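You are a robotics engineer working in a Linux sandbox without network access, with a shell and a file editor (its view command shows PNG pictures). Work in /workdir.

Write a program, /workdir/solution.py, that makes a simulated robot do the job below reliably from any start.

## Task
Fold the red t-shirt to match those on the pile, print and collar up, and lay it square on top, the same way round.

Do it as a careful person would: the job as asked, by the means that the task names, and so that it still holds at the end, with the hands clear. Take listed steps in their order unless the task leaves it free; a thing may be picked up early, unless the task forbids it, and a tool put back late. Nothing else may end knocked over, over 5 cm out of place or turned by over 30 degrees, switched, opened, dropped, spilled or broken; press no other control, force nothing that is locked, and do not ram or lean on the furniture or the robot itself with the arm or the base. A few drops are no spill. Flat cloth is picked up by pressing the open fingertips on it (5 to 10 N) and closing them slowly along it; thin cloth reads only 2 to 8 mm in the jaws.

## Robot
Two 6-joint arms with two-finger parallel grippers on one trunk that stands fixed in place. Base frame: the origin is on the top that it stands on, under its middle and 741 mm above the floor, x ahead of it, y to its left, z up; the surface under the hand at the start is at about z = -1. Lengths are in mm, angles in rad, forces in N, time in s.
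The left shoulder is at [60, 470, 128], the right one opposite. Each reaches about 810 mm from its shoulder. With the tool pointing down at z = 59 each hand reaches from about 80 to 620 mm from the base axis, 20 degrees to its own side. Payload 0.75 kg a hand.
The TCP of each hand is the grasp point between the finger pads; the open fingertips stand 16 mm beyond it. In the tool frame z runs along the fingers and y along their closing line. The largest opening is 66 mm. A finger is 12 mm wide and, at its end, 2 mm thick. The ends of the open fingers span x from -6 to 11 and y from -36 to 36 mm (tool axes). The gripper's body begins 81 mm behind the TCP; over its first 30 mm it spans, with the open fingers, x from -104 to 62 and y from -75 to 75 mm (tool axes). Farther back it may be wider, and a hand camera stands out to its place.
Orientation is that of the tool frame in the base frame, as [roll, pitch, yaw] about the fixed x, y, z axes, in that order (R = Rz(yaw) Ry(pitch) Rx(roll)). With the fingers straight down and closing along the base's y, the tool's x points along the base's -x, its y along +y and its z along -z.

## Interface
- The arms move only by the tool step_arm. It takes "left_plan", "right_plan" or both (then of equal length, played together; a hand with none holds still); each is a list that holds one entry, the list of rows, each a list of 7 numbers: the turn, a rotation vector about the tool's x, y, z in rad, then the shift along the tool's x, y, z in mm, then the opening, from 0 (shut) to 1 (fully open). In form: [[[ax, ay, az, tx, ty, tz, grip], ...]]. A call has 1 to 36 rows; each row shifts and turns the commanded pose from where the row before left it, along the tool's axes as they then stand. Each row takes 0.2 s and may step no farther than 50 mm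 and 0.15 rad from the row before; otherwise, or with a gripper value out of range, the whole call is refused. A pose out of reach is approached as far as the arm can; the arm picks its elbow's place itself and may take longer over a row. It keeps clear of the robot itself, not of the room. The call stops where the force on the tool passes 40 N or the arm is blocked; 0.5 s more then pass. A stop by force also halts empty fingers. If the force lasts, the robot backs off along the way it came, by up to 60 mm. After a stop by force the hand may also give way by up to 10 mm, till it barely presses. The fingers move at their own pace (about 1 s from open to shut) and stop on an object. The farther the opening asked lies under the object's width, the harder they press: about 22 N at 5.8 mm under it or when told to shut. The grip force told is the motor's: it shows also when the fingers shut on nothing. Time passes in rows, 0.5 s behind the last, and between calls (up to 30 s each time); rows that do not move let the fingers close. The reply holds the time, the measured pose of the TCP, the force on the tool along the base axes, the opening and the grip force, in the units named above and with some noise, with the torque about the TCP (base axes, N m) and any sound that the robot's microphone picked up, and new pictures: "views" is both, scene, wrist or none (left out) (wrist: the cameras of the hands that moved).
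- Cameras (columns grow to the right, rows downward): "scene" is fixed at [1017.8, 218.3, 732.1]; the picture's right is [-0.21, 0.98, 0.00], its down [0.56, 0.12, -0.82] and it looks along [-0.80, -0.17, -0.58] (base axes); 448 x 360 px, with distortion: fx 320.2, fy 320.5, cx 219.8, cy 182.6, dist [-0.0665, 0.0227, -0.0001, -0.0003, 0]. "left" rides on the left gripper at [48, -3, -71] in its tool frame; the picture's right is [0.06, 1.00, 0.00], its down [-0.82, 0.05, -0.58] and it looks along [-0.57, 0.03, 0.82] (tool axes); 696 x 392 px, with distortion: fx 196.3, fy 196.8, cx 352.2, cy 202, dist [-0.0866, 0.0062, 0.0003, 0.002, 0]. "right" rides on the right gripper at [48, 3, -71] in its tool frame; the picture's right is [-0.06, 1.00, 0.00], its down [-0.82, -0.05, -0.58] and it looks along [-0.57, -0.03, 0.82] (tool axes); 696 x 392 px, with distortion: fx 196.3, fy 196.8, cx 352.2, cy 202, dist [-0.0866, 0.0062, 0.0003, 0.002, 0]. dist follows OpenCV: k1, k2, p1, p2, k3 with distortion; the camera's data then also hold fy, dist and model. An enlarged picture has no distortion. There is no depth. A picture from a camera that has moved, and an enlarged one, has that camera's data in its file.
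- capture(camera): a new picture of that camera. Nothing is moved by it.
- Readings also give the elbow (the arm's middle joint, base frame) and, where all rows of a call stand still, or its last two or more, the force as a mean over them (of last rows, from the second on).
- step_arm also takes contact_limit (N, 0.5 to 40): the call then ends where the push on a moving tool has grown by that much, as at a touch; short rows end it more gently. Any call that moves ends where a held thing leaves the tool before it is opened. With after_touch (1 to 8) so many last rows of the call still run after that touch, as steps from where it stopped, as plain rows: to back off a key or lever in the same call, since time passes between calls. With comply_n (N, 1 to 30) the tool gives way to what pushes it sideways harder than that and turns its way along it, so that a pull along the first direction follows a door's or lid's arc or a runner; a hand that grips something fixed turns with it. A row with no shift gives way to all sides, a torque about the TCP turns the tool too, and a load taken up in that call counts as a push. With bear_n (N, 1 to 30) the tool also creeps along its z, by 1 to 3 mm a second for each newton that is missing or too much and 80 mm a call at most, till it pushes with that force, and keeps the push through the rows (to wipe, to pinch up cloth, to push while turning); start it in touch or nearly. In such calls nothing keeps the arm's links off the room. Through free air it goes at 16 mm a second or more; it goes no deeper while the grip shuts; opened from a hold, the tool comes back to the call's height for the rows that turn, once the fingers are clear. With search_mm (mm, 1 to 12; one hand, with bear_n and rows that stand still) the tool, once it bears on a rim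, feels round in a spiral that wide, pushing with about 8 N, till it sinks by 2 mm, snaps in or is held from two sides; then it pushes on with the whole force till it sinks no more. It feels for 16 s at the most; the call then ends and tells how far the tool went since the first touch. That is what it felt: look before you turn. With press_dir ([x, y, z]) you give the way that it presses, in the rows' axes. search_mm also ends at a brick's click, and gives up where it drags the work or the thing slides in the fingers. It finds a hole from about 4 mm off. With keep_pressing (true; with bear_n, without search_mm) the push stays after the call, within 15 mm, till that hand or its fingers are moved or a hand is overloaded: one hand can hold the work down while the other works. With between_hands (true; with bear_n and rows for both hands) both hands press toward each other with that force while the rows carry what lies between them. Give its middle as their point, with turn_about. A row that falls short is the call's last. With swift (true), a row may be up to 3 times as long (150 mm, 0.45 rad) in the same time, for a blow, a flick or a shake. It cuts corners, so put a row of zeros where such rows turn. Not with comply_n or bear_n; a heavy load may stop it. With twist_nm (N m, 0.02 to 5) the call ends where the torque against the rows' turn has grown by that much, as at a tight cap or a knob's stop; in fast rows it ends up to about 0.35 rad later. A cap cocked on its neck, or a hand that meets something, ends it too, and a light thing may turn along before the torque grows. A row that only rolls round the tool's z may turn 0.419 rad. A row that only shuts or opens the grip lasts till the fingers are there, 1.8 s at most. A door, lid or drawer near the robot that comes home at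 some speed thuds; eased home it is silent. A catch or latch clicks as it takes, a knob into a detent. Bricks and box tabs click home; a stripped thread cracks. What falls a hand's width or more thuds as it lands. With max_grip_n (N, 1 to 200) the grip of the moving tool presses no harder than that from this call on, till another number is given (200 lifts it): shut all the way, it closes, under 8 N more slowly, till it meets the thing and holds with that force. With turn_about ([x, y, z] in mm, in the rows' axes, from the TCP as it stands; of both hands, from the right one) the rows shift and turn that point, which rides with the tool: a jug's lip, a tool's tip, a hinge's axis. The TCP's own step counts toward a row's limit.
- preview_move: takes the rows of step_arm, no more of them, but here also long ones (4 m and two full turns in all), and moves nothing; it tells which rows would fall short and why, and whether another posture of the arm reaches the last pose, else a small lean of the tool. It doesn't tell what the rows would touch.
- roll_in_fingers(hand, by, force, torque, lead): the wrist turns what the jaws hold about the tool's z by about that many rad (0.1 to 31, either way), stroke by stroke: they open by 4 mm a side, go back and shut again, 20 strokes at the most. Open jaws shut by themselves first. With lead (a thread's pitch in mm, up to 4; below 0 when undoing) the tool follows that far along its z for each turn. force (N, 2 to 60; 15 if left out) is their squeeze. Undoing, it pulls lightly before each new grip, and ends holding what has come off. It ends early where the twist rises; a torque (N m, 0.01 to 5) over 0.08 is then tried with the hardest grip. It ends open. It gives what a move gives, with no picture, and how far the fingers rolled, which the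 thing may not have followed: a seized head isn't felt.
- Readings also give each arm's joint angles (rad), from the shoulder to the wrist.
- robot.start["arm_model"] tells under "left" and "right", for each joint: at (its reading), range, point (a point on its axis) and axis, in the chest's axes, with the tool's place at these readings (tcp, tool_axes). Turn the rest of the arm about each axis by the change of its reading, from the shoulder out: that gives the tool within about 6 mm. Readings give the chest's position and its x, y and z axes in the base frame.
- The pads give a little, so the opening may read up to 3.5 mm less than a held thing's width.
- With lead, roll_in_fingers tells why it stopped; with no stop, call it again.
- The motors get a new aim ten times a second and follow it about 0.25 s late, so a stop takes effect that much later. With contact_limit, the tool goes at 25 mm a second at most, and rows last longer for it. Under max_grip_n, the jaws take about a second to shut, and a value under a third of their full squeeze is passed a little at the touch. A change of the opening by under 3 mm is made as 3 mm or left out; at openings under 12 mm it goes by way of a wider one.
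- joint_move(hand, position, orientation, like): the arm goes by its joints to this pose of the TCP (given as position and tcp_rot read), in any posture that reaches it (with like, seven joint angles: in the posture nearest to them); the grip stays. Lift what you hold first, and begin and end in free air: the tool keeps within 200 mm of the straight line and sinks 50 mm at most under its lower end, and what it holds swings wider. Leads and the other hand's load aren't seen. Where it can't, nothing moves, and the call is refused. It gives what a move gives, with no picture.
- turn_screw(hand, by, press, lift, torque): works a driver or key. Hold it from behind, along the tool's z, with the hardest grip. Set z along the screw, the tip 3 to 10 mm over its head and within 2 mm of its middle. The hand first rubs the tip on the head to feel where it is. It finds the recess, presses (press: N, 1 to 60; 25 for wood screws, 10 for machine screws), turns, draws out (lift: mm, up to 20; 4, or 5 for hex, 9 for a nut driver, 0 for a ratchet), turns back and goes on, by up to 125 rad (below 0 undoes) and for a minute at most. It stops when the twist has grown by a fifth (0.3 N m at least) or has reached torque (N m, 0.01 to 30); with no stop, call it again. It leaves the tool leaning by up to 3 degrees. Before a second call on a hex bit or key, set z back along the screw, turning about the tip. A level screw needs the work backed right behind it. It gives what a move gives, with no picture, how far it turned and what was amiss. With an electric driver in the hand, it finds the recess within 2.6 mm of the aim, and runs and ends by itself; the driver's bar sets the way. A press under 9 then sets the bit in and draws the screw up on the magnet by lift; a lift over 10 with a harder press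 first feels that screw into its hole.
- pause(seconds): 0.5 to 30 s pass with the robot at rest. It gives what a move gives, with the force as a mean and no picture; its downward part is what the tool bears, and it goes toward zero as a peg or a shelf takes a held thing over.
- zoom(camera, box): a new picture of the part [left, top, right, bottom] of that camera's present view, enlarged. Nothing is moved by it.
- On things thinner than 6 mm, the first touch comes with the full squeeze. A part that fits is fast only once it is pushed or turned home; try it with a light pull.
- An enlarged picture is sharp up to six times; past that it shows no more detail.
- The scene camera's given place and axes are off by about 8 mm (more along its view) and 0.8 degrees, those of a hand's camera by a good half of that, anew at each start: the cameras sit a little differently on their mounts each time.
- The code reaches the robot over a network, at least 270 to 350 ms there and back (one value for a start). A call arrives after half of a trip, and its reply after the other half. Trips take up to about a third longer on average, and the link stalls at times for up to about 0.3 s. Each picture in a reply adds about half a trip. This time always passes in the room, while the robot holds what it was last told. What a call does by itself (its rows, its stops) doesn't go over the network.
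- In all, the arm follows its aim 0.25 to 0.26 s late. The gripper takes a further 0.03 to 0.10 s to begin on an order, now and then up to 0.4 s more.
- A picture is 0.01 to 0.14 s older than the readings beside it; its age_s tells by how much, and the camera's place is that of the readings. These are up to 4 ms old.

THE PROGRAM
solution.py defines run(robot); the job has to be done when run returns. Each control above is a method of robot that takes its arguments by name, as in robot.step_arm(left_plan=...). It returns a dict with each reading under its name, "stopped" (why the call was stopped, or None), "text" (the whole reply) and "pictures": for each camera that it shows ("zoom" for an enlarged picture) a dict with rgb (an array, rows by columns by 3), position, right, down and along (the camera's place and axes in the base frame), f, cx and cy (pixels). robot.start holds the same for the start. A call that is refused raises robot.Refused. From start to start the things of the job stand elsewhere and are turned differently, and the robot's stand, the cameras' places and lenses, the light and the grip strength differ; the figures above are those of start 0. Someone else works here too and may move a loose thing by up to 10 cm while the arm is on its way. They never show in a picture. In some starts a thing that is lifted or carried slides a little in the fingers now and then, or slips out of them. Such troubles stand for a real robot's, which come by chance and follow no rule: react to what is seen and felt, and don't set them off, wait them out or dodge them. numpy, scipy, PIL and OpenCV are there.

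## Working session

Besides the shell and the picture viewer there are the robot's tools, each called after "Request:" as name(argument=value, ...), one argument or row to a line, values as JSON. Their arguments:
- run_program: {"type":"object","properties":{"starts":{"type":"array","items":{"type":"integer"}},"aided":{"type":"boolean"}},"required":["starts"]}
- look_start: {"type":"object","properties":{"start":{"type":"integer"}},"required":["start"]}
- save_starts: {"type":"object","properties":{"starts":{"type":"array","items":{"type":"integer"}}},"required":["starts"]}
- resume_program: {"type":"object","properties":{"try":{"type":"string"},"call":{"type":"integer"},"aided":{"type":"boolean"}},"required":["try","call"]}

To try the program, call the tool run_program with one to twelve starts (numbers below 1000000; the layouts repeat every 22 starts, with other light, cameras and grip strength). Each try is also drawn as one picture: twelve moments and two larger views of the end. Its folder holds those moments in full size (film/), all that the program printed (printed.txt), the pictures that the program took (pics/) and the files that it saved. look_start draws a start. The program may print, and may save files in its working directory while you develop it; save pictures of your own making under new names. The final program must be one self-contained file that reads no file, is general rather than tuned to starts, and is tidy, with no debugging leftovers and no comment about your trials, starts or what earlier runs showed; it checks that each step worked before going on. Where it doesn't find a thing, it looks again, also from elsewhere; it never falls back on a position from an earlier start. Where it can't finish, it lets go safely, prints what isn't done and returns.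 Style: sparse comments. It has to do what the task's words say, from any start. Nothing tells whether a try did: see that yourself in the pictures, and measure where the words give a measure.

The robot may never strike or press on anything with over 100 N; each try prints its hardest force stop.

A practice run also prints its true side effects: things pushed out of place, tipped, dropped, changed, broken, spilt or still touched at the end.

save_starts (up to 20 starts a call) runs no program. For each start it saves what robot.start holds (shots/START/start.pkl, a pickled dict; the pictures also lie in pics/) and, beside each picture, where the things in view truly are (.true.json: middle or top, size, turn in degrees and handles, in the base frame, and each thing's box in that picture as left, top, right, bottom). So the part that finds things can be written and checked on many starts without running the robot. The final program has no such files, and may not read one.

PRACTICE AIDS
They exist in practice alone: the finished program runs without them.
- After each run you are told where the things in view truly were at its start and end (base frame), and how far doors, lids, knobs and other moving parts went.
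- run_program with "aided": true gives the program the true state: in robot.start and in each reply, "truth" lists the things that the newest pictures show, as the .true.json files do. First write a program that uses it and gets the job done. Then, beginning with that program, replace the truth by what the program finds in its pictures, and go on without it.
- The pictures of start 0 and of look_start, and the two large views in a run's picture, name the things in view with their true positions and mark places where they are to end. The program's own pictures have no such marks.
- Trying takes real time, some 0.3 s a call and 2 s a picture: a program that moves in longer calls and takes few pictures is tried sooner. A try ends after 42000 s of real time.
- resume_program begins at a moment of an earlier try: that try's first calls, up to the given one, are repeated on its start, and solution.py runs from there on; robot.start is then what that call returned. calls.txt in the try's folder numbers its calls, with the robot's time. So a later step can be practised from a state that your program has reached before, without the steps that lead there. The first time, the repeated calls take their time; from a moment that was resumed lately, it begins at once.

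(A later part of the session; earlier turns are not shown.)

View /workdir/pics/a.png

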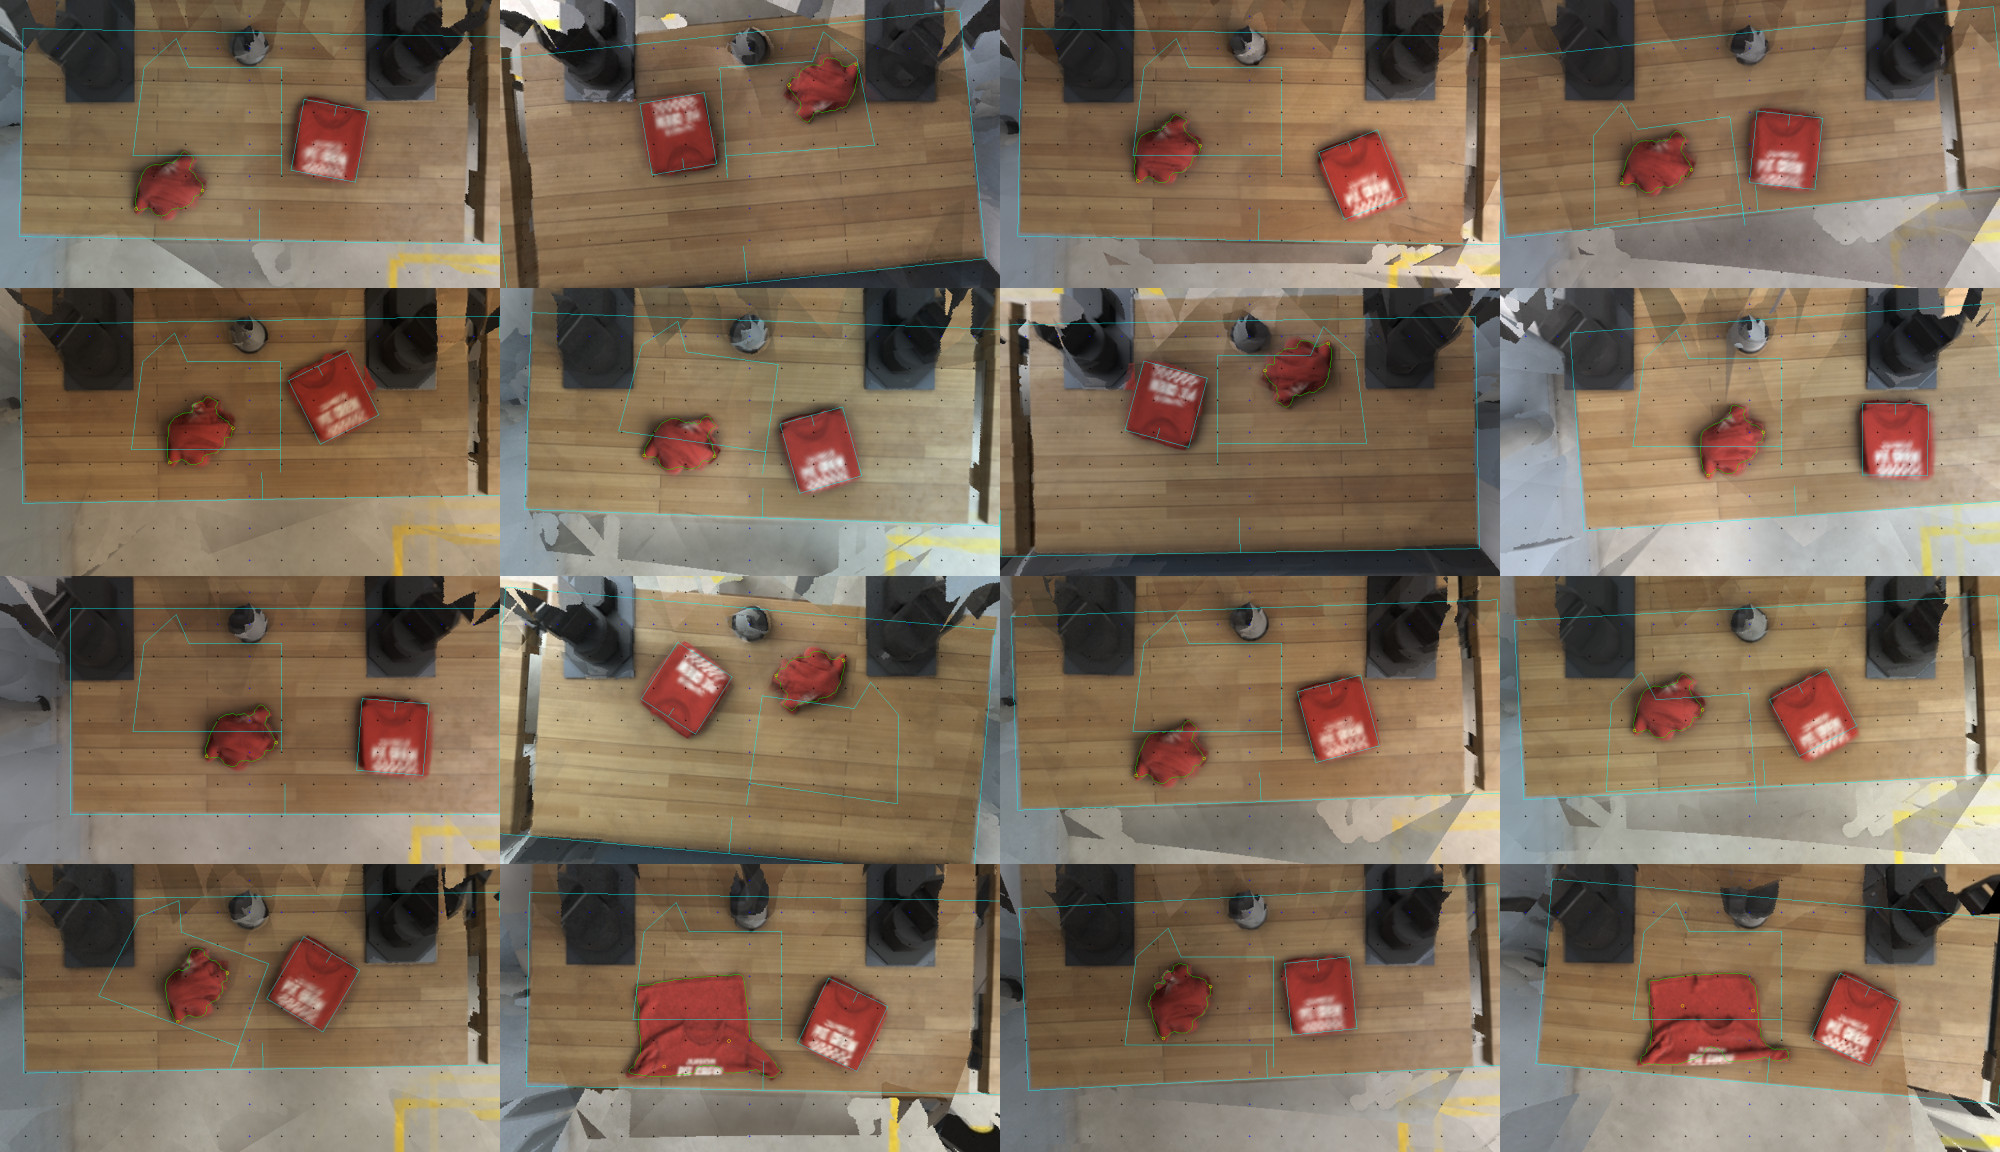

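```bash
cd /workdir && ls src dev runs && cat src/a_arm.py
```

```text
dev:
ba.py
ba2.py
ba_006_start10.pkl
ba_006_start15.pkl
ba_006_start17.pkl
ba_006_start2.pkl
ba_006_start39.pkl
ba_006_start54.pkl
ba_006_start76.pkl
ba_006_start8.pkl
build.py
cam.py
e1.py
e2.py
e3.py
e4.py
e5.py
env.py
fake.py
lib0.py
mont.py
show.py
t1.py
t2.py
t3.py
t4.py

runs:
003_start13
004_start0
005_start10
005_start17
005_start32
005_start8
006_start10
006_start15
006_start17
006_start2
006_start39
006_start54
006_start76
006_start8
007_start14
007_start16
007_start5
007_start61
008_start110
008_start111
008_start113
008_start114
008_start116
008_start117
008_start119
008_start121
008_start122
008_start123
008_start128
008_start129

src:
a_arm.py
b_see.py
c_work.py
d_job.py
z_dbg.py
"""Spread a crumpled t-shirt, fold it like those on the pile and lay it on top of them.

Lengths are in mm and angles in rad, in the base frame. A hand's state is the array
[x, y, z, yaw, lean x, lean y, opening] of its fingertips: they point down, turned by yaw, then tipped toward lean.
"""
import itertools

import cv2
import numpy as np
from scipy import ndimage
from scipy.optimize import minimize
from scipy.spatial.transform import Rotation

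HANDS = ("left", "right")
SIDE = {"left": 1, "right": -1}
SHOULDER = {h: np.array([60.0, 470.0 * SIDE[h], 128.0]) for h in HANDS}
UPPER_ARM, FOREARM, HAND, CRANK = 305.9, 300.0, 216.0, 0.196
STRETCHED = 598.0
JOINT_MIN = np.array([-3.0, -1.75, 0.08, -2.9, 0.2, -2.98])
JOINT_MAX = np.array([3.0, 1.2, 3.05, 2.9, 2.14, 2.98])
FINGERTIP, JAWS = 16.0, 66.0
DOWN = np.diag([-1.0, 1.0, -1.0])
HAND_BALLS = np.array([[0, 25, -26, 16], [0, -25, -26, 16], [0, 35, -71, 28], [0, -35, -71, 28],
                       [0, 50, -116, 32], [0, -50, -116, 32], [36, 0, -116, 30], [-72, 0, -121, 38],
                       [0, 0, -166, 45], [0, 0, -216, 42]], float)
POLE_BALLS = np.array([[0, 0, 20, 58]] + [[0, 0, z, 40 if z < 130 else 25] for z in range(70, 900, 30)], float)


class Setback(Exception):
    """A step did not work, and the shirt has to be looked at again."""


def wrap(angle):
    return (angle + np.pi) % (2 * np.pi) - np.pi


def heading(angle):
    return np.array([np.cos(angle), np.sin(angle)])


def angle_of(v):
    return np.arctan2(v[1], v[0])


def unit(v):
    return v / max(np.linalg.norm(v), 1e-9)


def rot_y(a):
    return np.array([[np.cos(a), 0, np.sin(a)], [0, 1, 0], [-np.sin(a), 0, np.cos(a)]])


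def rot_z(a):
    return np.array([[np.cos(a), -np.sin(a), 0], [np.sin(a), np.cos(a), 0], [0, 0, 1]])


# ---------------------------------------------------------------- arm geometry

def lean_matrix(lean):
    turn = rot_z(angle_of(lean))
    return turn @ rot_y(-np.hypot(*lean)) @ turn.T


def tool_axes(state):
    return lean_matrix(state[4:6]) @ rot_z(state[3]) @ DOWN


def bearing(hand, point):
    return angle_of(np.asarray(point[:2]) - SHOULDER[hand][:2])


def state_of(hand, point, axes, opening):
    lean = unit(axes[:2, 2]) * np.arccos(np.clip(-axes[2, 2], -1, 1))
    ahead = bearing(hand, point)
    yaw = ahead + wrap(angle_of((lean_matrix(lean).T @ axes @ DOWN)[:, 0]) - ahead)
    return np.array([*point, yaw, *lean, opening])


def forward(hand, q):
    """A point on each joint's axis, those axes, the fingertips and the tool's axes."""
    waist = rot_z(q[0])
    fore = waist @ rot_y(q[1] + q[2])
    tool = fore @ rot_z(q[3]) @ rot_y(q[4])
    elbow = SHOULDER[hand] + UPPER_ARM * (waist @ rot_y(q[1] + CRANK))[:, 2]
    wrist = elbow + FOREARM * fore[:, 2]
    points = np.array([SHOULDER[hand], SHOULDER[hand], elbow, wrist, wrist, wrist])
    axes = np.array([waist[:, 2], waist[:, 1], waist[:, 1], fore[:, 2], tool[:, 1], tool[:, 2]])
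    return points, axes, wrist + HAND * tool[:, 2], tool @ rot_z(q[5])


def inverse(hand, state, spare=0.0):
    """Joint angles for a state, or None. With spare = 1 they keep a little way from all limits."""
    tool = tool_axes(state)
    wrist = state[:3] - HAND * tool[:, 2] - SHOULDER[hand]
    span = np.linalg.norm(wrist)
    if not 90 < span < STRETCHED - 8 * spare or np.hypot(*wrist[:2]) < 50:
        return None
    line = np.arccos(wrist[2] / span)
    upper = line - np.arccos((UPPER_ARM ** 2 + span ** 2 - FOREARM ** 2) / (2 * UPPER_ARM * span))
    fore = line + np.arccos((FOREARM ** 2 + span ** 2 - UPPER_ARM ** 2) / (2 * FOREARM * span))
    m = (rot_z(angle_of(wrist)) @ rot_y(fore)).T @ tool
    q = np.array([angle_of(wrist), upper - CRANK, fore - upper + CRANK, angle_of(m[:, 2]),
                  np.arccos(np.clip(m[2, 2], -1, 1)), np.arctan2(m[2, 1], -m[2, 0])])
    return q if np.all((q > JOINT_MIN + 0.04 * spare) & (q < JOINT_MAX - 0.04 * spare)) else None


def reaching(hand, point, yaw, opening):
    """The state at a point that leans away from the shoulder as little as the arm allows."""
    ahead = bearing(hand, point)
    yaw = ahead + np.clip(yaw - ahead, -2.8, 2.8)
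    for lean in np.arange(0, 1.8, 0.04):
        state = np.array([*point, yaw, *(lean * heading(ahead)), opening])
        if inverse(hand, state, 1) is not None:
            return state
    raise Setback(f"the {hand} hand cannot reach {np.round(point)}")


def shifted(state, by=(0, 0, 0), opening=None):
    return np.array([*(state[:3] + by), *state[3:6], state[6] if opening is None else opening])


def gap(a, b):
    return (np.linalg.norm(a[:, None, :3] - b[:, :3], axis=2) - a[:, None, 3] - b[:, 3]).min()


def arm_balls(hand, state, obstacles):
    """Balls that cover the hand and forearm, or None if they are out of reach or touch something."""
    q = inverse(hand, state)
    if q is None:
        return None
    joints = forward(hand, q)[0]
    tool = np.c_[state[:3] + HAND_BALLS[:, :3] @ tool_axes(state).T, HAND_BALLS[:, 3]]
    balls = np.r_[tool, np.c_[np.linspace(joints[2], joints[3], 8)[:-1], np.full(7, 38)]]
    own = np.r_[np.c_[np.linspace(joints[1], joints[2], 6), [55, 35, 30, 30, 30, 35]],
                [[*SHOULDER[hand][:2], 35, 85]]]
    clear = min(gap(balls, obstacles), gap(tool, own), (tool[4:, 2] - tool[4:, 3]).min())
    return balls if clear > 5 else None


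def joint_readings(hand, reply):
    mirror = -SIDE[hand]
    return np.delete(reply[hand + "_joint angles"], 2) * [mirror, 1, 1, mirror, 1, mirror]


def read_pose(hand, reply):
    axes = Rotation.from_euler("xyz", reply[hand + "_tcp_rot"]).as_matrix()
    return reply[hand + "_position"] + FINGERTIP * axes[:, 2], axes


def joint_effect(hand, q, point):
    """Shift of a point on the tool, and turn of the tool, for a small turn of each joint (6 x 6)."""
    points, axes = forward(hand, q)[:2]
    return np.c_[np.cross(axes, point - points), axes].T


class Arms:
    """Moves the hands through true states, allowing for the joints' zero offsets."""

    def __init__(self, robot):
        self.robot = robot
        self.reply = robot.start
        self.offsets = {h: np.zeros(6) for h in HANDS}
        self.obstacles = POLE_BALLS
        self.aim, self.state = {}, {}
        for h in HANDS:
            self.restart(h, min(self.width(h) / JAWS, 1.0))

    def width(self, hand):
        return self.reply[hand + "_gripper_width"]

    def true_state(self, hand, pose, opening):
        error = joint_effect(hand, joint_readings(hand, self.reply), pose[0]) @ self.offsets[hand]
        return state_of(hand, pose[0] + error[:3], Rotation.from_rotvec(error[3:]).as_matrix() @ pose[1], opening)

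    def measured(self, hand):
        return self.true_state(hand, read_pose(hand, self.reply), self.state[hand][6])

    def restart(self, hand, opening):
        self.aim[hand] = read_pose(hand, self.reply)
        self.state[hand] = self.true_state(hand, self.aim[hand], opening)

    def set_offsets(self, offsets):
        self.offsets = offsets
        self.state = {h: self.true_state(h, self.aim[h], self.state[h][6]) for h in HANDS}

    def path(self, stops, step=46.0, turn=0.135, start=None):
        """States of both hands, row by row. A stop may give its own "step" or its least number of "rows"."""
        rows = [dict(start or self.state)]
        for stop in stops:
            first = rows[-1]
            change = {h: stop.get(h, first[h]) - first[h] for h in HANDS}
            need = [max(np.linalg.norm(d[:3]) / stop.get("step", step), self.swing(first[h], d) / turn)
                    for h, d in change.items()]
            count = max(int(np.ceil(max(need))), stop.get("rows", 1))
            rows += [{h: first[h] + change[h] * (i + 1) / count for h in HANDS} for i in range(count)]
        return rows[1:]

    @staticmethod
    def swing(state, change):
        axes = np.array([tool_axes(state + change * k) for k in np.linspace(0, 1, 7)])
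        return 6 * Rotation.from_matrix(axes[:-1].transpose(0, 2, 1) @ axes[1:]).magnitude().max()

    def fits(self, states):
        balls = [arm_balls(h, states[h], self.obstacles) for h in HANDS if h in states]
        return all(b is not None for b in balls) and (len(balls) < 2 or gap(*balls) > 12)

    def is_free(self, stops, start=None):
        return all(self.fits(stop) for stop in stops) and all(self.fits(row) for row in self.path(stops, start=start))

    def command(self, hand, state):
        q = inverse(hand, state)
        error = joint_effect(hand, joint_readings(hand, self.reply) if q is None else q, state[:3]) @ self.offsets[hand]
        return state[:3] - error[:3], Rotation.from_rotvec(-error[3:]).as_matrix() @ tool_axes(state)

    def run(self, stops, **options):
        """Plays the stops, and returns why the robot ended them early, or None."""
        hands = [h for h in HANDS if any(h in stop for stop in stops)]
        rows = self.path(stops, 140.0, 0.4) if options.get("swift") else self.path(stops)
        for first in range(0, len(rows), 36):
            plans = {h + "_plan": [[]] for h in hands}
            aim = dict(self.aim)
            for row in rows[first:first + 36]:
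                for h in hands:
                    (p0, r0), (p1, r1) = aim[h], self.command(h, row[h])
                    shift = r0.T @ (p1 - p0 - FINGERTIP * (r1 - r0)[:, 2])
                    numbers = [*Rotation.from_matrix(r0.T @ r1).as_rotvec(), *shift, np.clip(row[h][6], 0, 1)]
                    plans[h + "_plan"][0].append([float(n) for n in numbers])
                    aim[h] = p1, r1
            more = {"views": "none"} if first + 36 < len(rows) else {}
            self.reply = self.robot.step_arm(**plans, **{**options, **more})
            self.aim, self.state = aim, dict(row)
            dbg_move(self, hands, len(rows))  #D
            why = self.reply["stopped"] or ("out of reach" if "out of reach" in self.reply["text"] else None)
            if why:
                for h in hands:
                    self.restart(h, min(self.width(h) / JAWS, 1.0) if self.width(h) > 18 else 0.0)
                return why
        return None

    def move(self, *stops, **options):
        why = self.run(stops, **options)
        if why:
            raise Setback(f"a move ended early: {why}")

    def travel(self, goal, **options):
        """Takes empty hands to their goals by the first of a few simple routes that is free."""
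        single = [{h: s} for h, s in goal.items()]
        back = {h: reaching(h, [300, 330 * SIDE[h], 260], s[3], s[6]) for h, s in goal.items()}
        routes = [[goal], single, single[::-1]] + [[{**goal, h: s}, goal] for h, s in back.items()] + [[back, goal]]
        self.move(*next((r for r in routes if self.is_free(r)), routes[-1]), **options)
```

```bash
cd /workdir && cat src/b_see.py
```

```text
# ---------------------------------------------------------------- pictures

CELL = 2.5
CORNER = np.array([-150.0, -780.0])
GRID = CORNER + CELL * np.stack(np.indices((360, 625)), axis=-1)


def disc(radius):
    size = 2 * int(round(radius / CELL)) + 1
    return cv2.getStructuringElement(cv2.MORPH_ELLIPSE, (size, size))


def morph(mask, operation, radius):
    return cv2.morphologyEx(mask.astype(np.uint8), operation, disc(radius)) > 0


def sample(image, points):
    """Values of a map of the table at points."""
    cells = np.moveaxis((np.atleast_2d(points) - CORNER) / CELL, -1, 0)
    return ndimage.map_coordinates(np.asarray(image, np.float32), cells, order=1, mode="nearest")


def depth_in(mask):
    """Distance to the mask's border: above zero inside, below zero outside."""
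    inner, outer = (cv2.distanceTransform(m.astype(np.uint8), cv2.DIST_L2, 5) for m in (mask, ~mask))
    return CELL * np.where(mask, inner - 0.5, 0.5 - outer)


def blobs(mask, least_area):
    labels, count = ndimage.label(mask)
    areas = np.bincount(labels.ravel(), minlength=count + 1)[1:] * CELL ** 2
    return [labels == i + 1 for i in np.argsort(-areas) if areas[i] > least_area]


def outline(mask):
    contours = cv2.findContours(mask.astype(np.uint8), cv2.RETR_EXTERNAL, cv2.CHAIN_APPROX_NONE)[0]
    return CORNER + CELL * max(contours, key=len)[:, 0, ::-1]


class View:
    """One picture, sorted into kinds of pixels, with the camera's place."""

    def __init__(self, camera, reply):
        self.data = data = reply["pictures"][camera]
        self.camera = camera
        self.given = np.array(data["position"], float), np.stack([data[k] for k in ("right", "down", "along")], axis=1)
        self.position, self.axes = self.given

        # How the camera's pose depends on the 30 errors: joints and camera mount of each hand, scene camera.
        self.effect = np.zeros((6, 30))
        if camera in HANDS:
            first = 12 * HANDS.index(camera)
            self.effect[:, first:first + 6] = joint_effect(camera, joint_readings(camera, reply), self.position)
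            self.effect[:, first + 6:first + 12] = np.kron(np.eye(2), read_pose(camera, reply)[1])
        else:
            self.effect[:, 24:] = np.eye(6)

        rgb = np.asarray(data["rgb"], np.float32)
        red, green, blue = cv2.split(np.log(cv2.GaussianBlur(rgb, (0, 0), 0.8) + 8))
        redness = red - green - 0.6 * (green - blue)
        self.grey = np.log(rgb.mean(axis=2) + 5)
        self.yellow = green - blue
        self.cloth = self.ink = dyed = morph((redness > 0.33) & (red > np.log(42)), cv2.MORPH_OPEN, CELL)
        if dyed.any():
            pale = ~dyed & (green > np.median(green[dyed]) + 0.35) & (green - blue < np.median((green - blue)[dyed]) + 0.04)
            between, patches = morph(dyed, cv2.MORPH_CLOSE, 14 * CELL), ndimage.label(pale)[0]
            enclosed = np.bincount(patches.ravel(), between.ravel()) > 0.3 * np.bincount(patches.ravel())
            self.ink = pale & (between | enclosed[patches])
            self.cloth = ndimage.binary_fill_holes(morph(dyed | self.ink, cv2.MORPH_CLOSE, CELL))
        warm = cv2.GaussianBlur(red - blue, (0, 0), 1.3) > 0.25
        self.wood = morph(warm & (abs(redness - 0.03) < 0.15) & (red > np.log(55)), cv2.MORPH_CLOSE, CELL) & ~self.cloth
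        dark = morph((red < np.log(85)) & (red - blue < 0.22), cv2.MORPH_OPEN, CELL)
        dark |= morph((red < np.log(62)) & ~dyed, cv2.MORPH_OPEN, 3 * CELL)
        self.clear = ~morph(dark, cv2.MORPH_DILATE, 3 * CELL)

    def correct(self, errors):
        change = self.effect @ errors
        self.position = self.given[0] + change[:3]
        self.axes = Rotation.from_rotvec(change[3:]).as_matrix() @ self.given[1]
        return self

    def pixels(self, points):
        local = (points - self.position) @ self.axes
        x, y = (local[..., i] / np.maximum(local[..., 2], 1e-3) for i in (0, 1))
        k1, k2, p1, p2, k3 = self.data["dist"]
        r2 = np.minimum(x * x + y * y, 9)
        scale = 1 + r2 * (k1 + r2 * (k2 + r2 * k3))
        u = self.data["cx"] + self.data["f"] * (x * scale + 2 * p1 * x * y + p2 * (r2 + 2 * x * x))
        v = self.data["cy"] + self.data["fy"] * (y * scale + 2 * p2 * x * y + p1 * (r2 + 2 * y * y))
        return [np.where(r2 < 9, w, -99).astype(np.float32) for w in (u, v)]

    def from_above(self, height, *layers):
        """Layers of the picture as maps of a level plane, and last how steeply each cell is seen."""
        points = np.dstack([GRID, np.full(GRID.shape[:2], height)])
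        u, v = self.pixels(points)
        steep = (self.position[2] - height) / np.linalg.norm(points - self.position, axis=2)
        return [cv2.remap(layer.astype(np.float32), u, v, cv2.INTER_LINEAR) for layer in layers] + [steep]


# ---------------------------------------------------------------- calibration on the table's grain

def grain(view, height):
    grey, wood, steep = view.from_above(height, view.grey, morph(view.wood, cv2.MORPH_ERODE, 2 * CELL))
    seen = morph((wood > 0.99) & (steep > 0.5), cv2.MORPH_ERODE, 8).astype(np.float32)
    fine, coarse = (cv2.GaussianBlur(grey * seen, (0, 0), s) / (cv2.GaussianBlur(seen, (0, 0), s) + 1e-6)
                    for s in (0.8, 5))
    return np.clip(fine - coarse, -0.12, 0.12) * seen, seen


def match_grain(one, other, search, half=16):
    """Yields a place in one map, the same place in the other, and a weight matrix for their difference."""
    shared = cv2.blur(one[1] * other[1], (2 * half, 2 * half))[half:-half:20, half:-half:20]
    padded = np.pad(other[0], search)
    for i, j in 20 * np.argwhere(shared > 0.8):
        size = 2 * (half + search)
        score = cv2.matchTemplate(padded[i:i + size, j:j + size], one[0][i:i + 2 * half, j:j + 2 * half],
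                                  cv2.TM_CCORR_NORMED)
        a, b = np.unravel_index(score.argmax(), score.shape)
        if not 0.5 < score[a, b] < 0.999 or min(a, b) < 1 or max(a, b) >= 2 * search:
            continue
        s = score[a - 1:a + 2, b - 1:b + 2].astype(float)
        mixed = (s[0, 2] + s[2, 0] - s[0, 0] - s[2, 2]) / 4
        curve = np.array([[2 * s[1, 1] - s[0, 1] - s[2, 1], mixed], [mixed, 2 * s[1, 1] - s[1, 0] - s[1, 2]]])
        if np.linalg.eigvalsh(curve)[0] > 2e-3:
            fine = np.linalg.solve(curve, [(s[2, 1] - s[0, 1]) / 2, (s[1, 2] - s[1, 0]) / 2]).clip(-1, 1)
            place = GRID[i + half, j + half]
            yield place, place + CELL * (fine + [a, b] - search), np.linalg.cholesky(curve / (1.05 - s[1, 1])).T


def ground_points(views, index, rays, height):
    """Where rays meet the table, and how that changes with the 30 errors and the table's height."""
    origin = np.array([v.position for v in views])[index]
    way = np.einsum("nij,nj->ni", np.array([v.axes for v in views])[index], rays)
    way *= ((height - origin[:, 2]) / way[:, 2])[:, None]
    shift = np.dstack([np.tile(np.eye(2), (len(way), 1, 1)), -way[:, :2] / way[:, 2:]])
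    turn = shift @ np.stack([np.cross(e, way) for e in np.eye(3)], axis=-1)
    slope = np.dstack([shift, turn]) @ np.array([v.effect for v in views])[index]
    return (origin + way)[:, :2], np.dstack([slope, -shift[:, :, 2]])


def calibrate(views):
    """The errors of joints and cameras, and the table's height, with which all views of the grain agree."""
    spread = np.array(([0.02] * 3 + [0.035] * 3 + [3.5] * 3 + [0.006] * 3) * 2 + [8] * 3 + [0.012] * 3 + [4.0])
    expected = np.r_[np.zeros(30), -4.0]
    x = expected.copy()
    for search, tolerances in ((22, (30, 20, 10, 10, 5, 5, 3, 3, 2)), (9, (4, 3, 2, 1, 1)), (4, (1, 1, 0.7, 0.7))):
        maps = [grain(v, x[30]) for v in views]
        found = [(a, b, (np.r_[p, x[30]] - views[a].position) @ views[a].axes,
                  (np.r_[q, x[30]] - views[b].position) @ views[b].axes, weight)
                 for a, b in itertools.combinations(range(len(views)), 2)
                 for p, q, weight in match_grain(maps[a], maps[b], search)]
        if len(found) < 100:
            break
        a, b, rays_a, rays_b, weights = (np.array(column) for column in zip(*found))
        for tolerance in tolerances:
            (p, dp), (q, dq) = ground_points(views, a, rays_a, x[30]), ground_points(views, b, rays_b, x[30])
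            miss = np.einsum("nij,nj->ni", weights, p - q)
            trust = 0.15 / np.sqrt(1 + (miss ** 2).sum(axis=1) / tolerance ** 2)
            slope = (weights @ (dp - dq) * trust[:, None, None]).reshape(-1, 31)
            x -= np.linalg.solve(slope.T @ slope + np.diag(spread ** -2),
                                 slope.T @ (miss * trust[:, None]).ravel() + (x - expected) / spread ** 2)
            for v in views:
                v.correct(x[:30])
        dbg("calibration", len(found), np.percentile(np.linalg.norm(p - q, axis=1), [25, 50, 75]).round(1), x[30].round(1))  #D
    return x[:30], x[30]


# ---------------------------------------------------------------- what lies on the table

def cloth_map(views, height):
    """Cells of a level plane that no view shows to be free of cloth, and how much print each shows."""
    red, bare, white, seen = (np.zeros(GRID.shape[:2], np.float32) for _ in range(4))
    for v in views:
        inside, ink, clear, steep = v.from_above(height, v.cloth, v.ink, v.clear)
        weight = (clear > 0.99) * np.clip((steep - 0.35) / 0.3, 0, 1)
        red += weight * (inside > 0.5)
        bare += weight * (inside <= 0.5)
        white += weight * ink
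        seen += weight
    cloth = morph((red > 0.2) & (bare < 0.7) & (bare < 0.5 * red), cv2.MORPH_OPEN, CELL)
    cloth = ndimage.binary_fill_holes(morph(cloth, cv2.MORPH_CLOSE, 2 * CELL))
    return cloth, white / (seen + 1e-6)


class Box:
    """A rectangle on the table. Its "up" points to the collar; own coordinates are (across, up)."""

    def __init__(self, centre, angle, width=0.0, length=0.0):
        self.centre, self.angle, self.width, self.length = np.array(centre, float), angle, width, length
        self.up, self.across = heading(angle), heading(angle - np.pi / 2)

    def place(self, own):
        return self.centre + np.asarray(own) @ [self.across, self.up]

    def own(self, points):
        return (points - self.centre) @ np.transpose([self.across, self.up])

    def distance(self, points):
        beyond = abs(self.own(points)) - [self.width / 2, self.length / 2]
        return np.linalg.norm(np.maximum(beyond, 0), axis=-1) + np.minimum(beyond.max(axis=-1), 0)


def find_table(views, height):
    """The rectangle that holds the most of the table's colour and the least of any other."""
    votes, weights = np.zeros((2, *GRID.shape[:2]), np.float32)
    middle = Box([280, 0], 0, 700, 300).distance(GRID) < 0
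    for hand in HANDS:
        maps = [v.from_above(height, v.yellow, v.clear & ~v.cloth) for v in views if v.camera == hand]
        maps = [(yellow, (clear > 0.99) * (steep > 0.45) * steep ** 2) for yellow, clear, steep in maps]
        usual = np.median(np.concatenate([yellow[middle & (weight > 0)] for yellow, weight in maps]))
        for yellow, weight in maps:
            votes += weight * np.clip(0.17 - abs(yellow - usual), -0.05, 0.05)
            weights += weight
    votes = (votes / (weights + 0.1) - 0.002).ravel()
    fits = []
    for angle in np.radians(np.arange(-30, 31)):
        frame = Box([0, 0], angle)
        across, ahead = (frame.own(GRID).reshape(-1, 2) // 5).astype(int).T
        front, right, left = (np.cumsum(np.bincount(index[part], votes[part])) for index, part in (
            (ahead, (ahead > 35) & (abs(across) < 100)), (across, (ahead > 35) & (ahead < 90) & (across > 0)),
            (-across, (ahead > 35) & (ahead < 90) & (across < 0))))
        low, high = 5 * np.array([-left.argmax(), -10]), 5 * np.array([right.argmax() + 1, front.argmax() + 1])
        fits.append(Box(frame.place((low + high) / 2), angle, *(high - low)))
    return max(fits, key=lambda box: votes[((box.distance(GRID) < 0) & (GRID[..., 0] > 175)).ravel()].sum())


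def fit_box(mask, rough_angle):
    """The rectangle whose sides run along most of a mask's outline."""
    edge = outline(mask)
    best = None
    for angle in rough_angle + np.radians(np.arange(-40, 41)):
        frame = Box(edge.mean(axis=0), angle)
        own = frame.own(edge)
        bounds = np.percentile(own, [10, 90], axis=0).ravel()
        values = own[:, [0, 1, 0, 1]]
        for _ in range(2):
            nearest = abs(values - bounds).argmin(axis=1)
            bounds = np.array([np.median(values[nearest == k, k]) if (nearest == k).any() else bounds[k] for k in range(4)])
        cost = np.log1p((abs(values - bounds).min(axis=1) / 6) ** 2).mean()
        if best is None or cost < best[0]:
            best = cost, Box(frame.place((bounds[:2] + bounds[2:]) / 2), angle, *(bounds[2:] - bounds[:2] + CELL))
    return best[1]


def print_height(views, region, table):
    """The height at which the views agree best on the print inside a region."""
    def agreement(height):
        points = np.c_[GRID[region], np.full(region.sum(), height)][None, :30000]
        ink, seen = np.array([cv2.remap(np.dstack([v.ink, v.clear]).astype(np.float32), *v.pixels(points), cv2.INTER_LINEAR)[0]
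                              for v in views if v.ink.any()]).transpose(2, 0, 1)
        return np.triu(ink @ ink.T, 1).sum() / (np.triu(ink @ seen.T + seen @ ink.T, 1).sum() + 1)
    return max(table + np.arange(4, 100, 2), key=agreement) if any(v.ink.any() for v in views) else table


def folded_top(views, blob, table):
    """The top face of what lies folded in a blob, with its height and print, or None if it shows no print."""
    near = morph(blob, cv2.MORPH_DILATE, 15)
    height = print_height(views, depth_in(blob) > 0.3 * depth_in(blob).max(), table)
    ink = (cloth_map(views, height)[1] > 0.4) & near
    faces = blobs(cloth_map(views, height - 6)[0] & near, 15000)
    if ink.sum() * CELL ** 2 < 3000 or not faces:
        return None
    middle = GRID[ink].mean(axis=0)
    box = fit_box(faces[0], angle_of(GRID[faces[0]].mean(axis=0) - middle))
    box.height, box.mask, box.ink = height, faces[0], ink
    return box


def tips(mask):
    """Corners that stick out of a mask, as (point, outward direction, share of a disc there that is cloth)."""
    edge = outline(mask)
    kernel = disc(45).astype(np.float32)
    share = sample(cv2.filter2D(mask.astype(np.float32), -1, kernel / kernel.sum()), edge)
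    inside = GRID[mask]
    found = []
    for i in np.argsort(share):
        if share[i] < 0.42 and all(np.linalg.norm(edge[i] - t[0]) > 70 for t in found):
            near = inside[np.linalg.norm(inside - edge[i], axis=1) < 45]
            found.append((edge[i], unit(edge[i] - near.mean(axis=0)), share[i]))
    return found


class Flank:
    """One side of a spread shirt. Own coordinates run from its hem corner: (outward, toward the collar)."""

    def __init__(self, corner, angle, handed):
        self.corner, self.angle, self.handed = np.array(corner, float), angle, handed
        self.up, self.out = heading(angle), heading(angle + handed * np.pi / 2)

    def place(self, own):
        return self.corner + np.asarray(own) @ [self.out, self.up]

    def own(self, points):
        return (points - self.corner) @ np.transpose([self.out, self.up])


def fit_flank(depth, rough):
    """Fits the hem and the side seam near a hem corner, and notes how well they run along the outline."""
    steps = np.arange(20, 200, 10.0)
    edges = np.r_[np.outer(steps, [0, 1]), np.outer(steps, [-1.3, 0])]

    def moved(x):
        return Flank(rough.corner + x[:2], rough.angle + x[2] / 150, rough.handed)

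    best = minimize(lambda x: np.log1p((sample(depth, moved(x).place(edges)) / 5) ** 2).mean(), np.zeros(3),
                    method="Nelder-Mead", options={"initial_simplex": 12 * np.eye(4, 3), "xatol": 0.3, "fatol": 0.01})
    flank = moved(best.x)
    flank.misfit = np.percentile(abs(sample(depth, flank.place(edges))), 75)
    return flank


def flanks(mask):
    """All sides of a mask that show a hem corner, a straight seam and a sleeve beyond it."""
    depth, found = depth_in(mask), []
    for (point, outward, _), handed in itertools.product(tips(mask), (1, -1)):
        flank = fit_flank(depth, Flank(point, angle_of(outward) - handed * 0.75 * np.pi, handed))
        out, up = flank.own(GRID[mask]).T
        lower, middle, sleeve = (up > 30) & (up < 130), abs(out + 140) < 60, out > 22
        if flank.misfit < 12 and lower.any() and middle.any() and sleeve.sum() * CELL ** 2 > 700:
            flank.width, flank.length = -np.percentile(out[lower], 1), np.percentile(up[middle], 99.5)
            if 245 < flank.width < 385 and 200 < np.median(up[sleeve]) < 430 and flank.length > 220:
                found.append(flank)
    return found


def edge_near(mask, point):
    """The point of a mask's outline that is nearest to a point, and the outward direction there."""
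    edge = ndimage.gaussian_filter1d(outline(mask), 4, axis=0, mode="wrap")
    i = np.linalg.norm(edge - point, axis=1).argmin()
    normal = heading(angle_of(edge[(i + 4) % len(edge)] - edge[i - 4]) + np.pi / 2)
    before, behind = sample(depth_in(mask), [edge[i] + 6 * normal, edge[i] - 6 * normal])
    return edge[i], normal if before < behind else -normal
```

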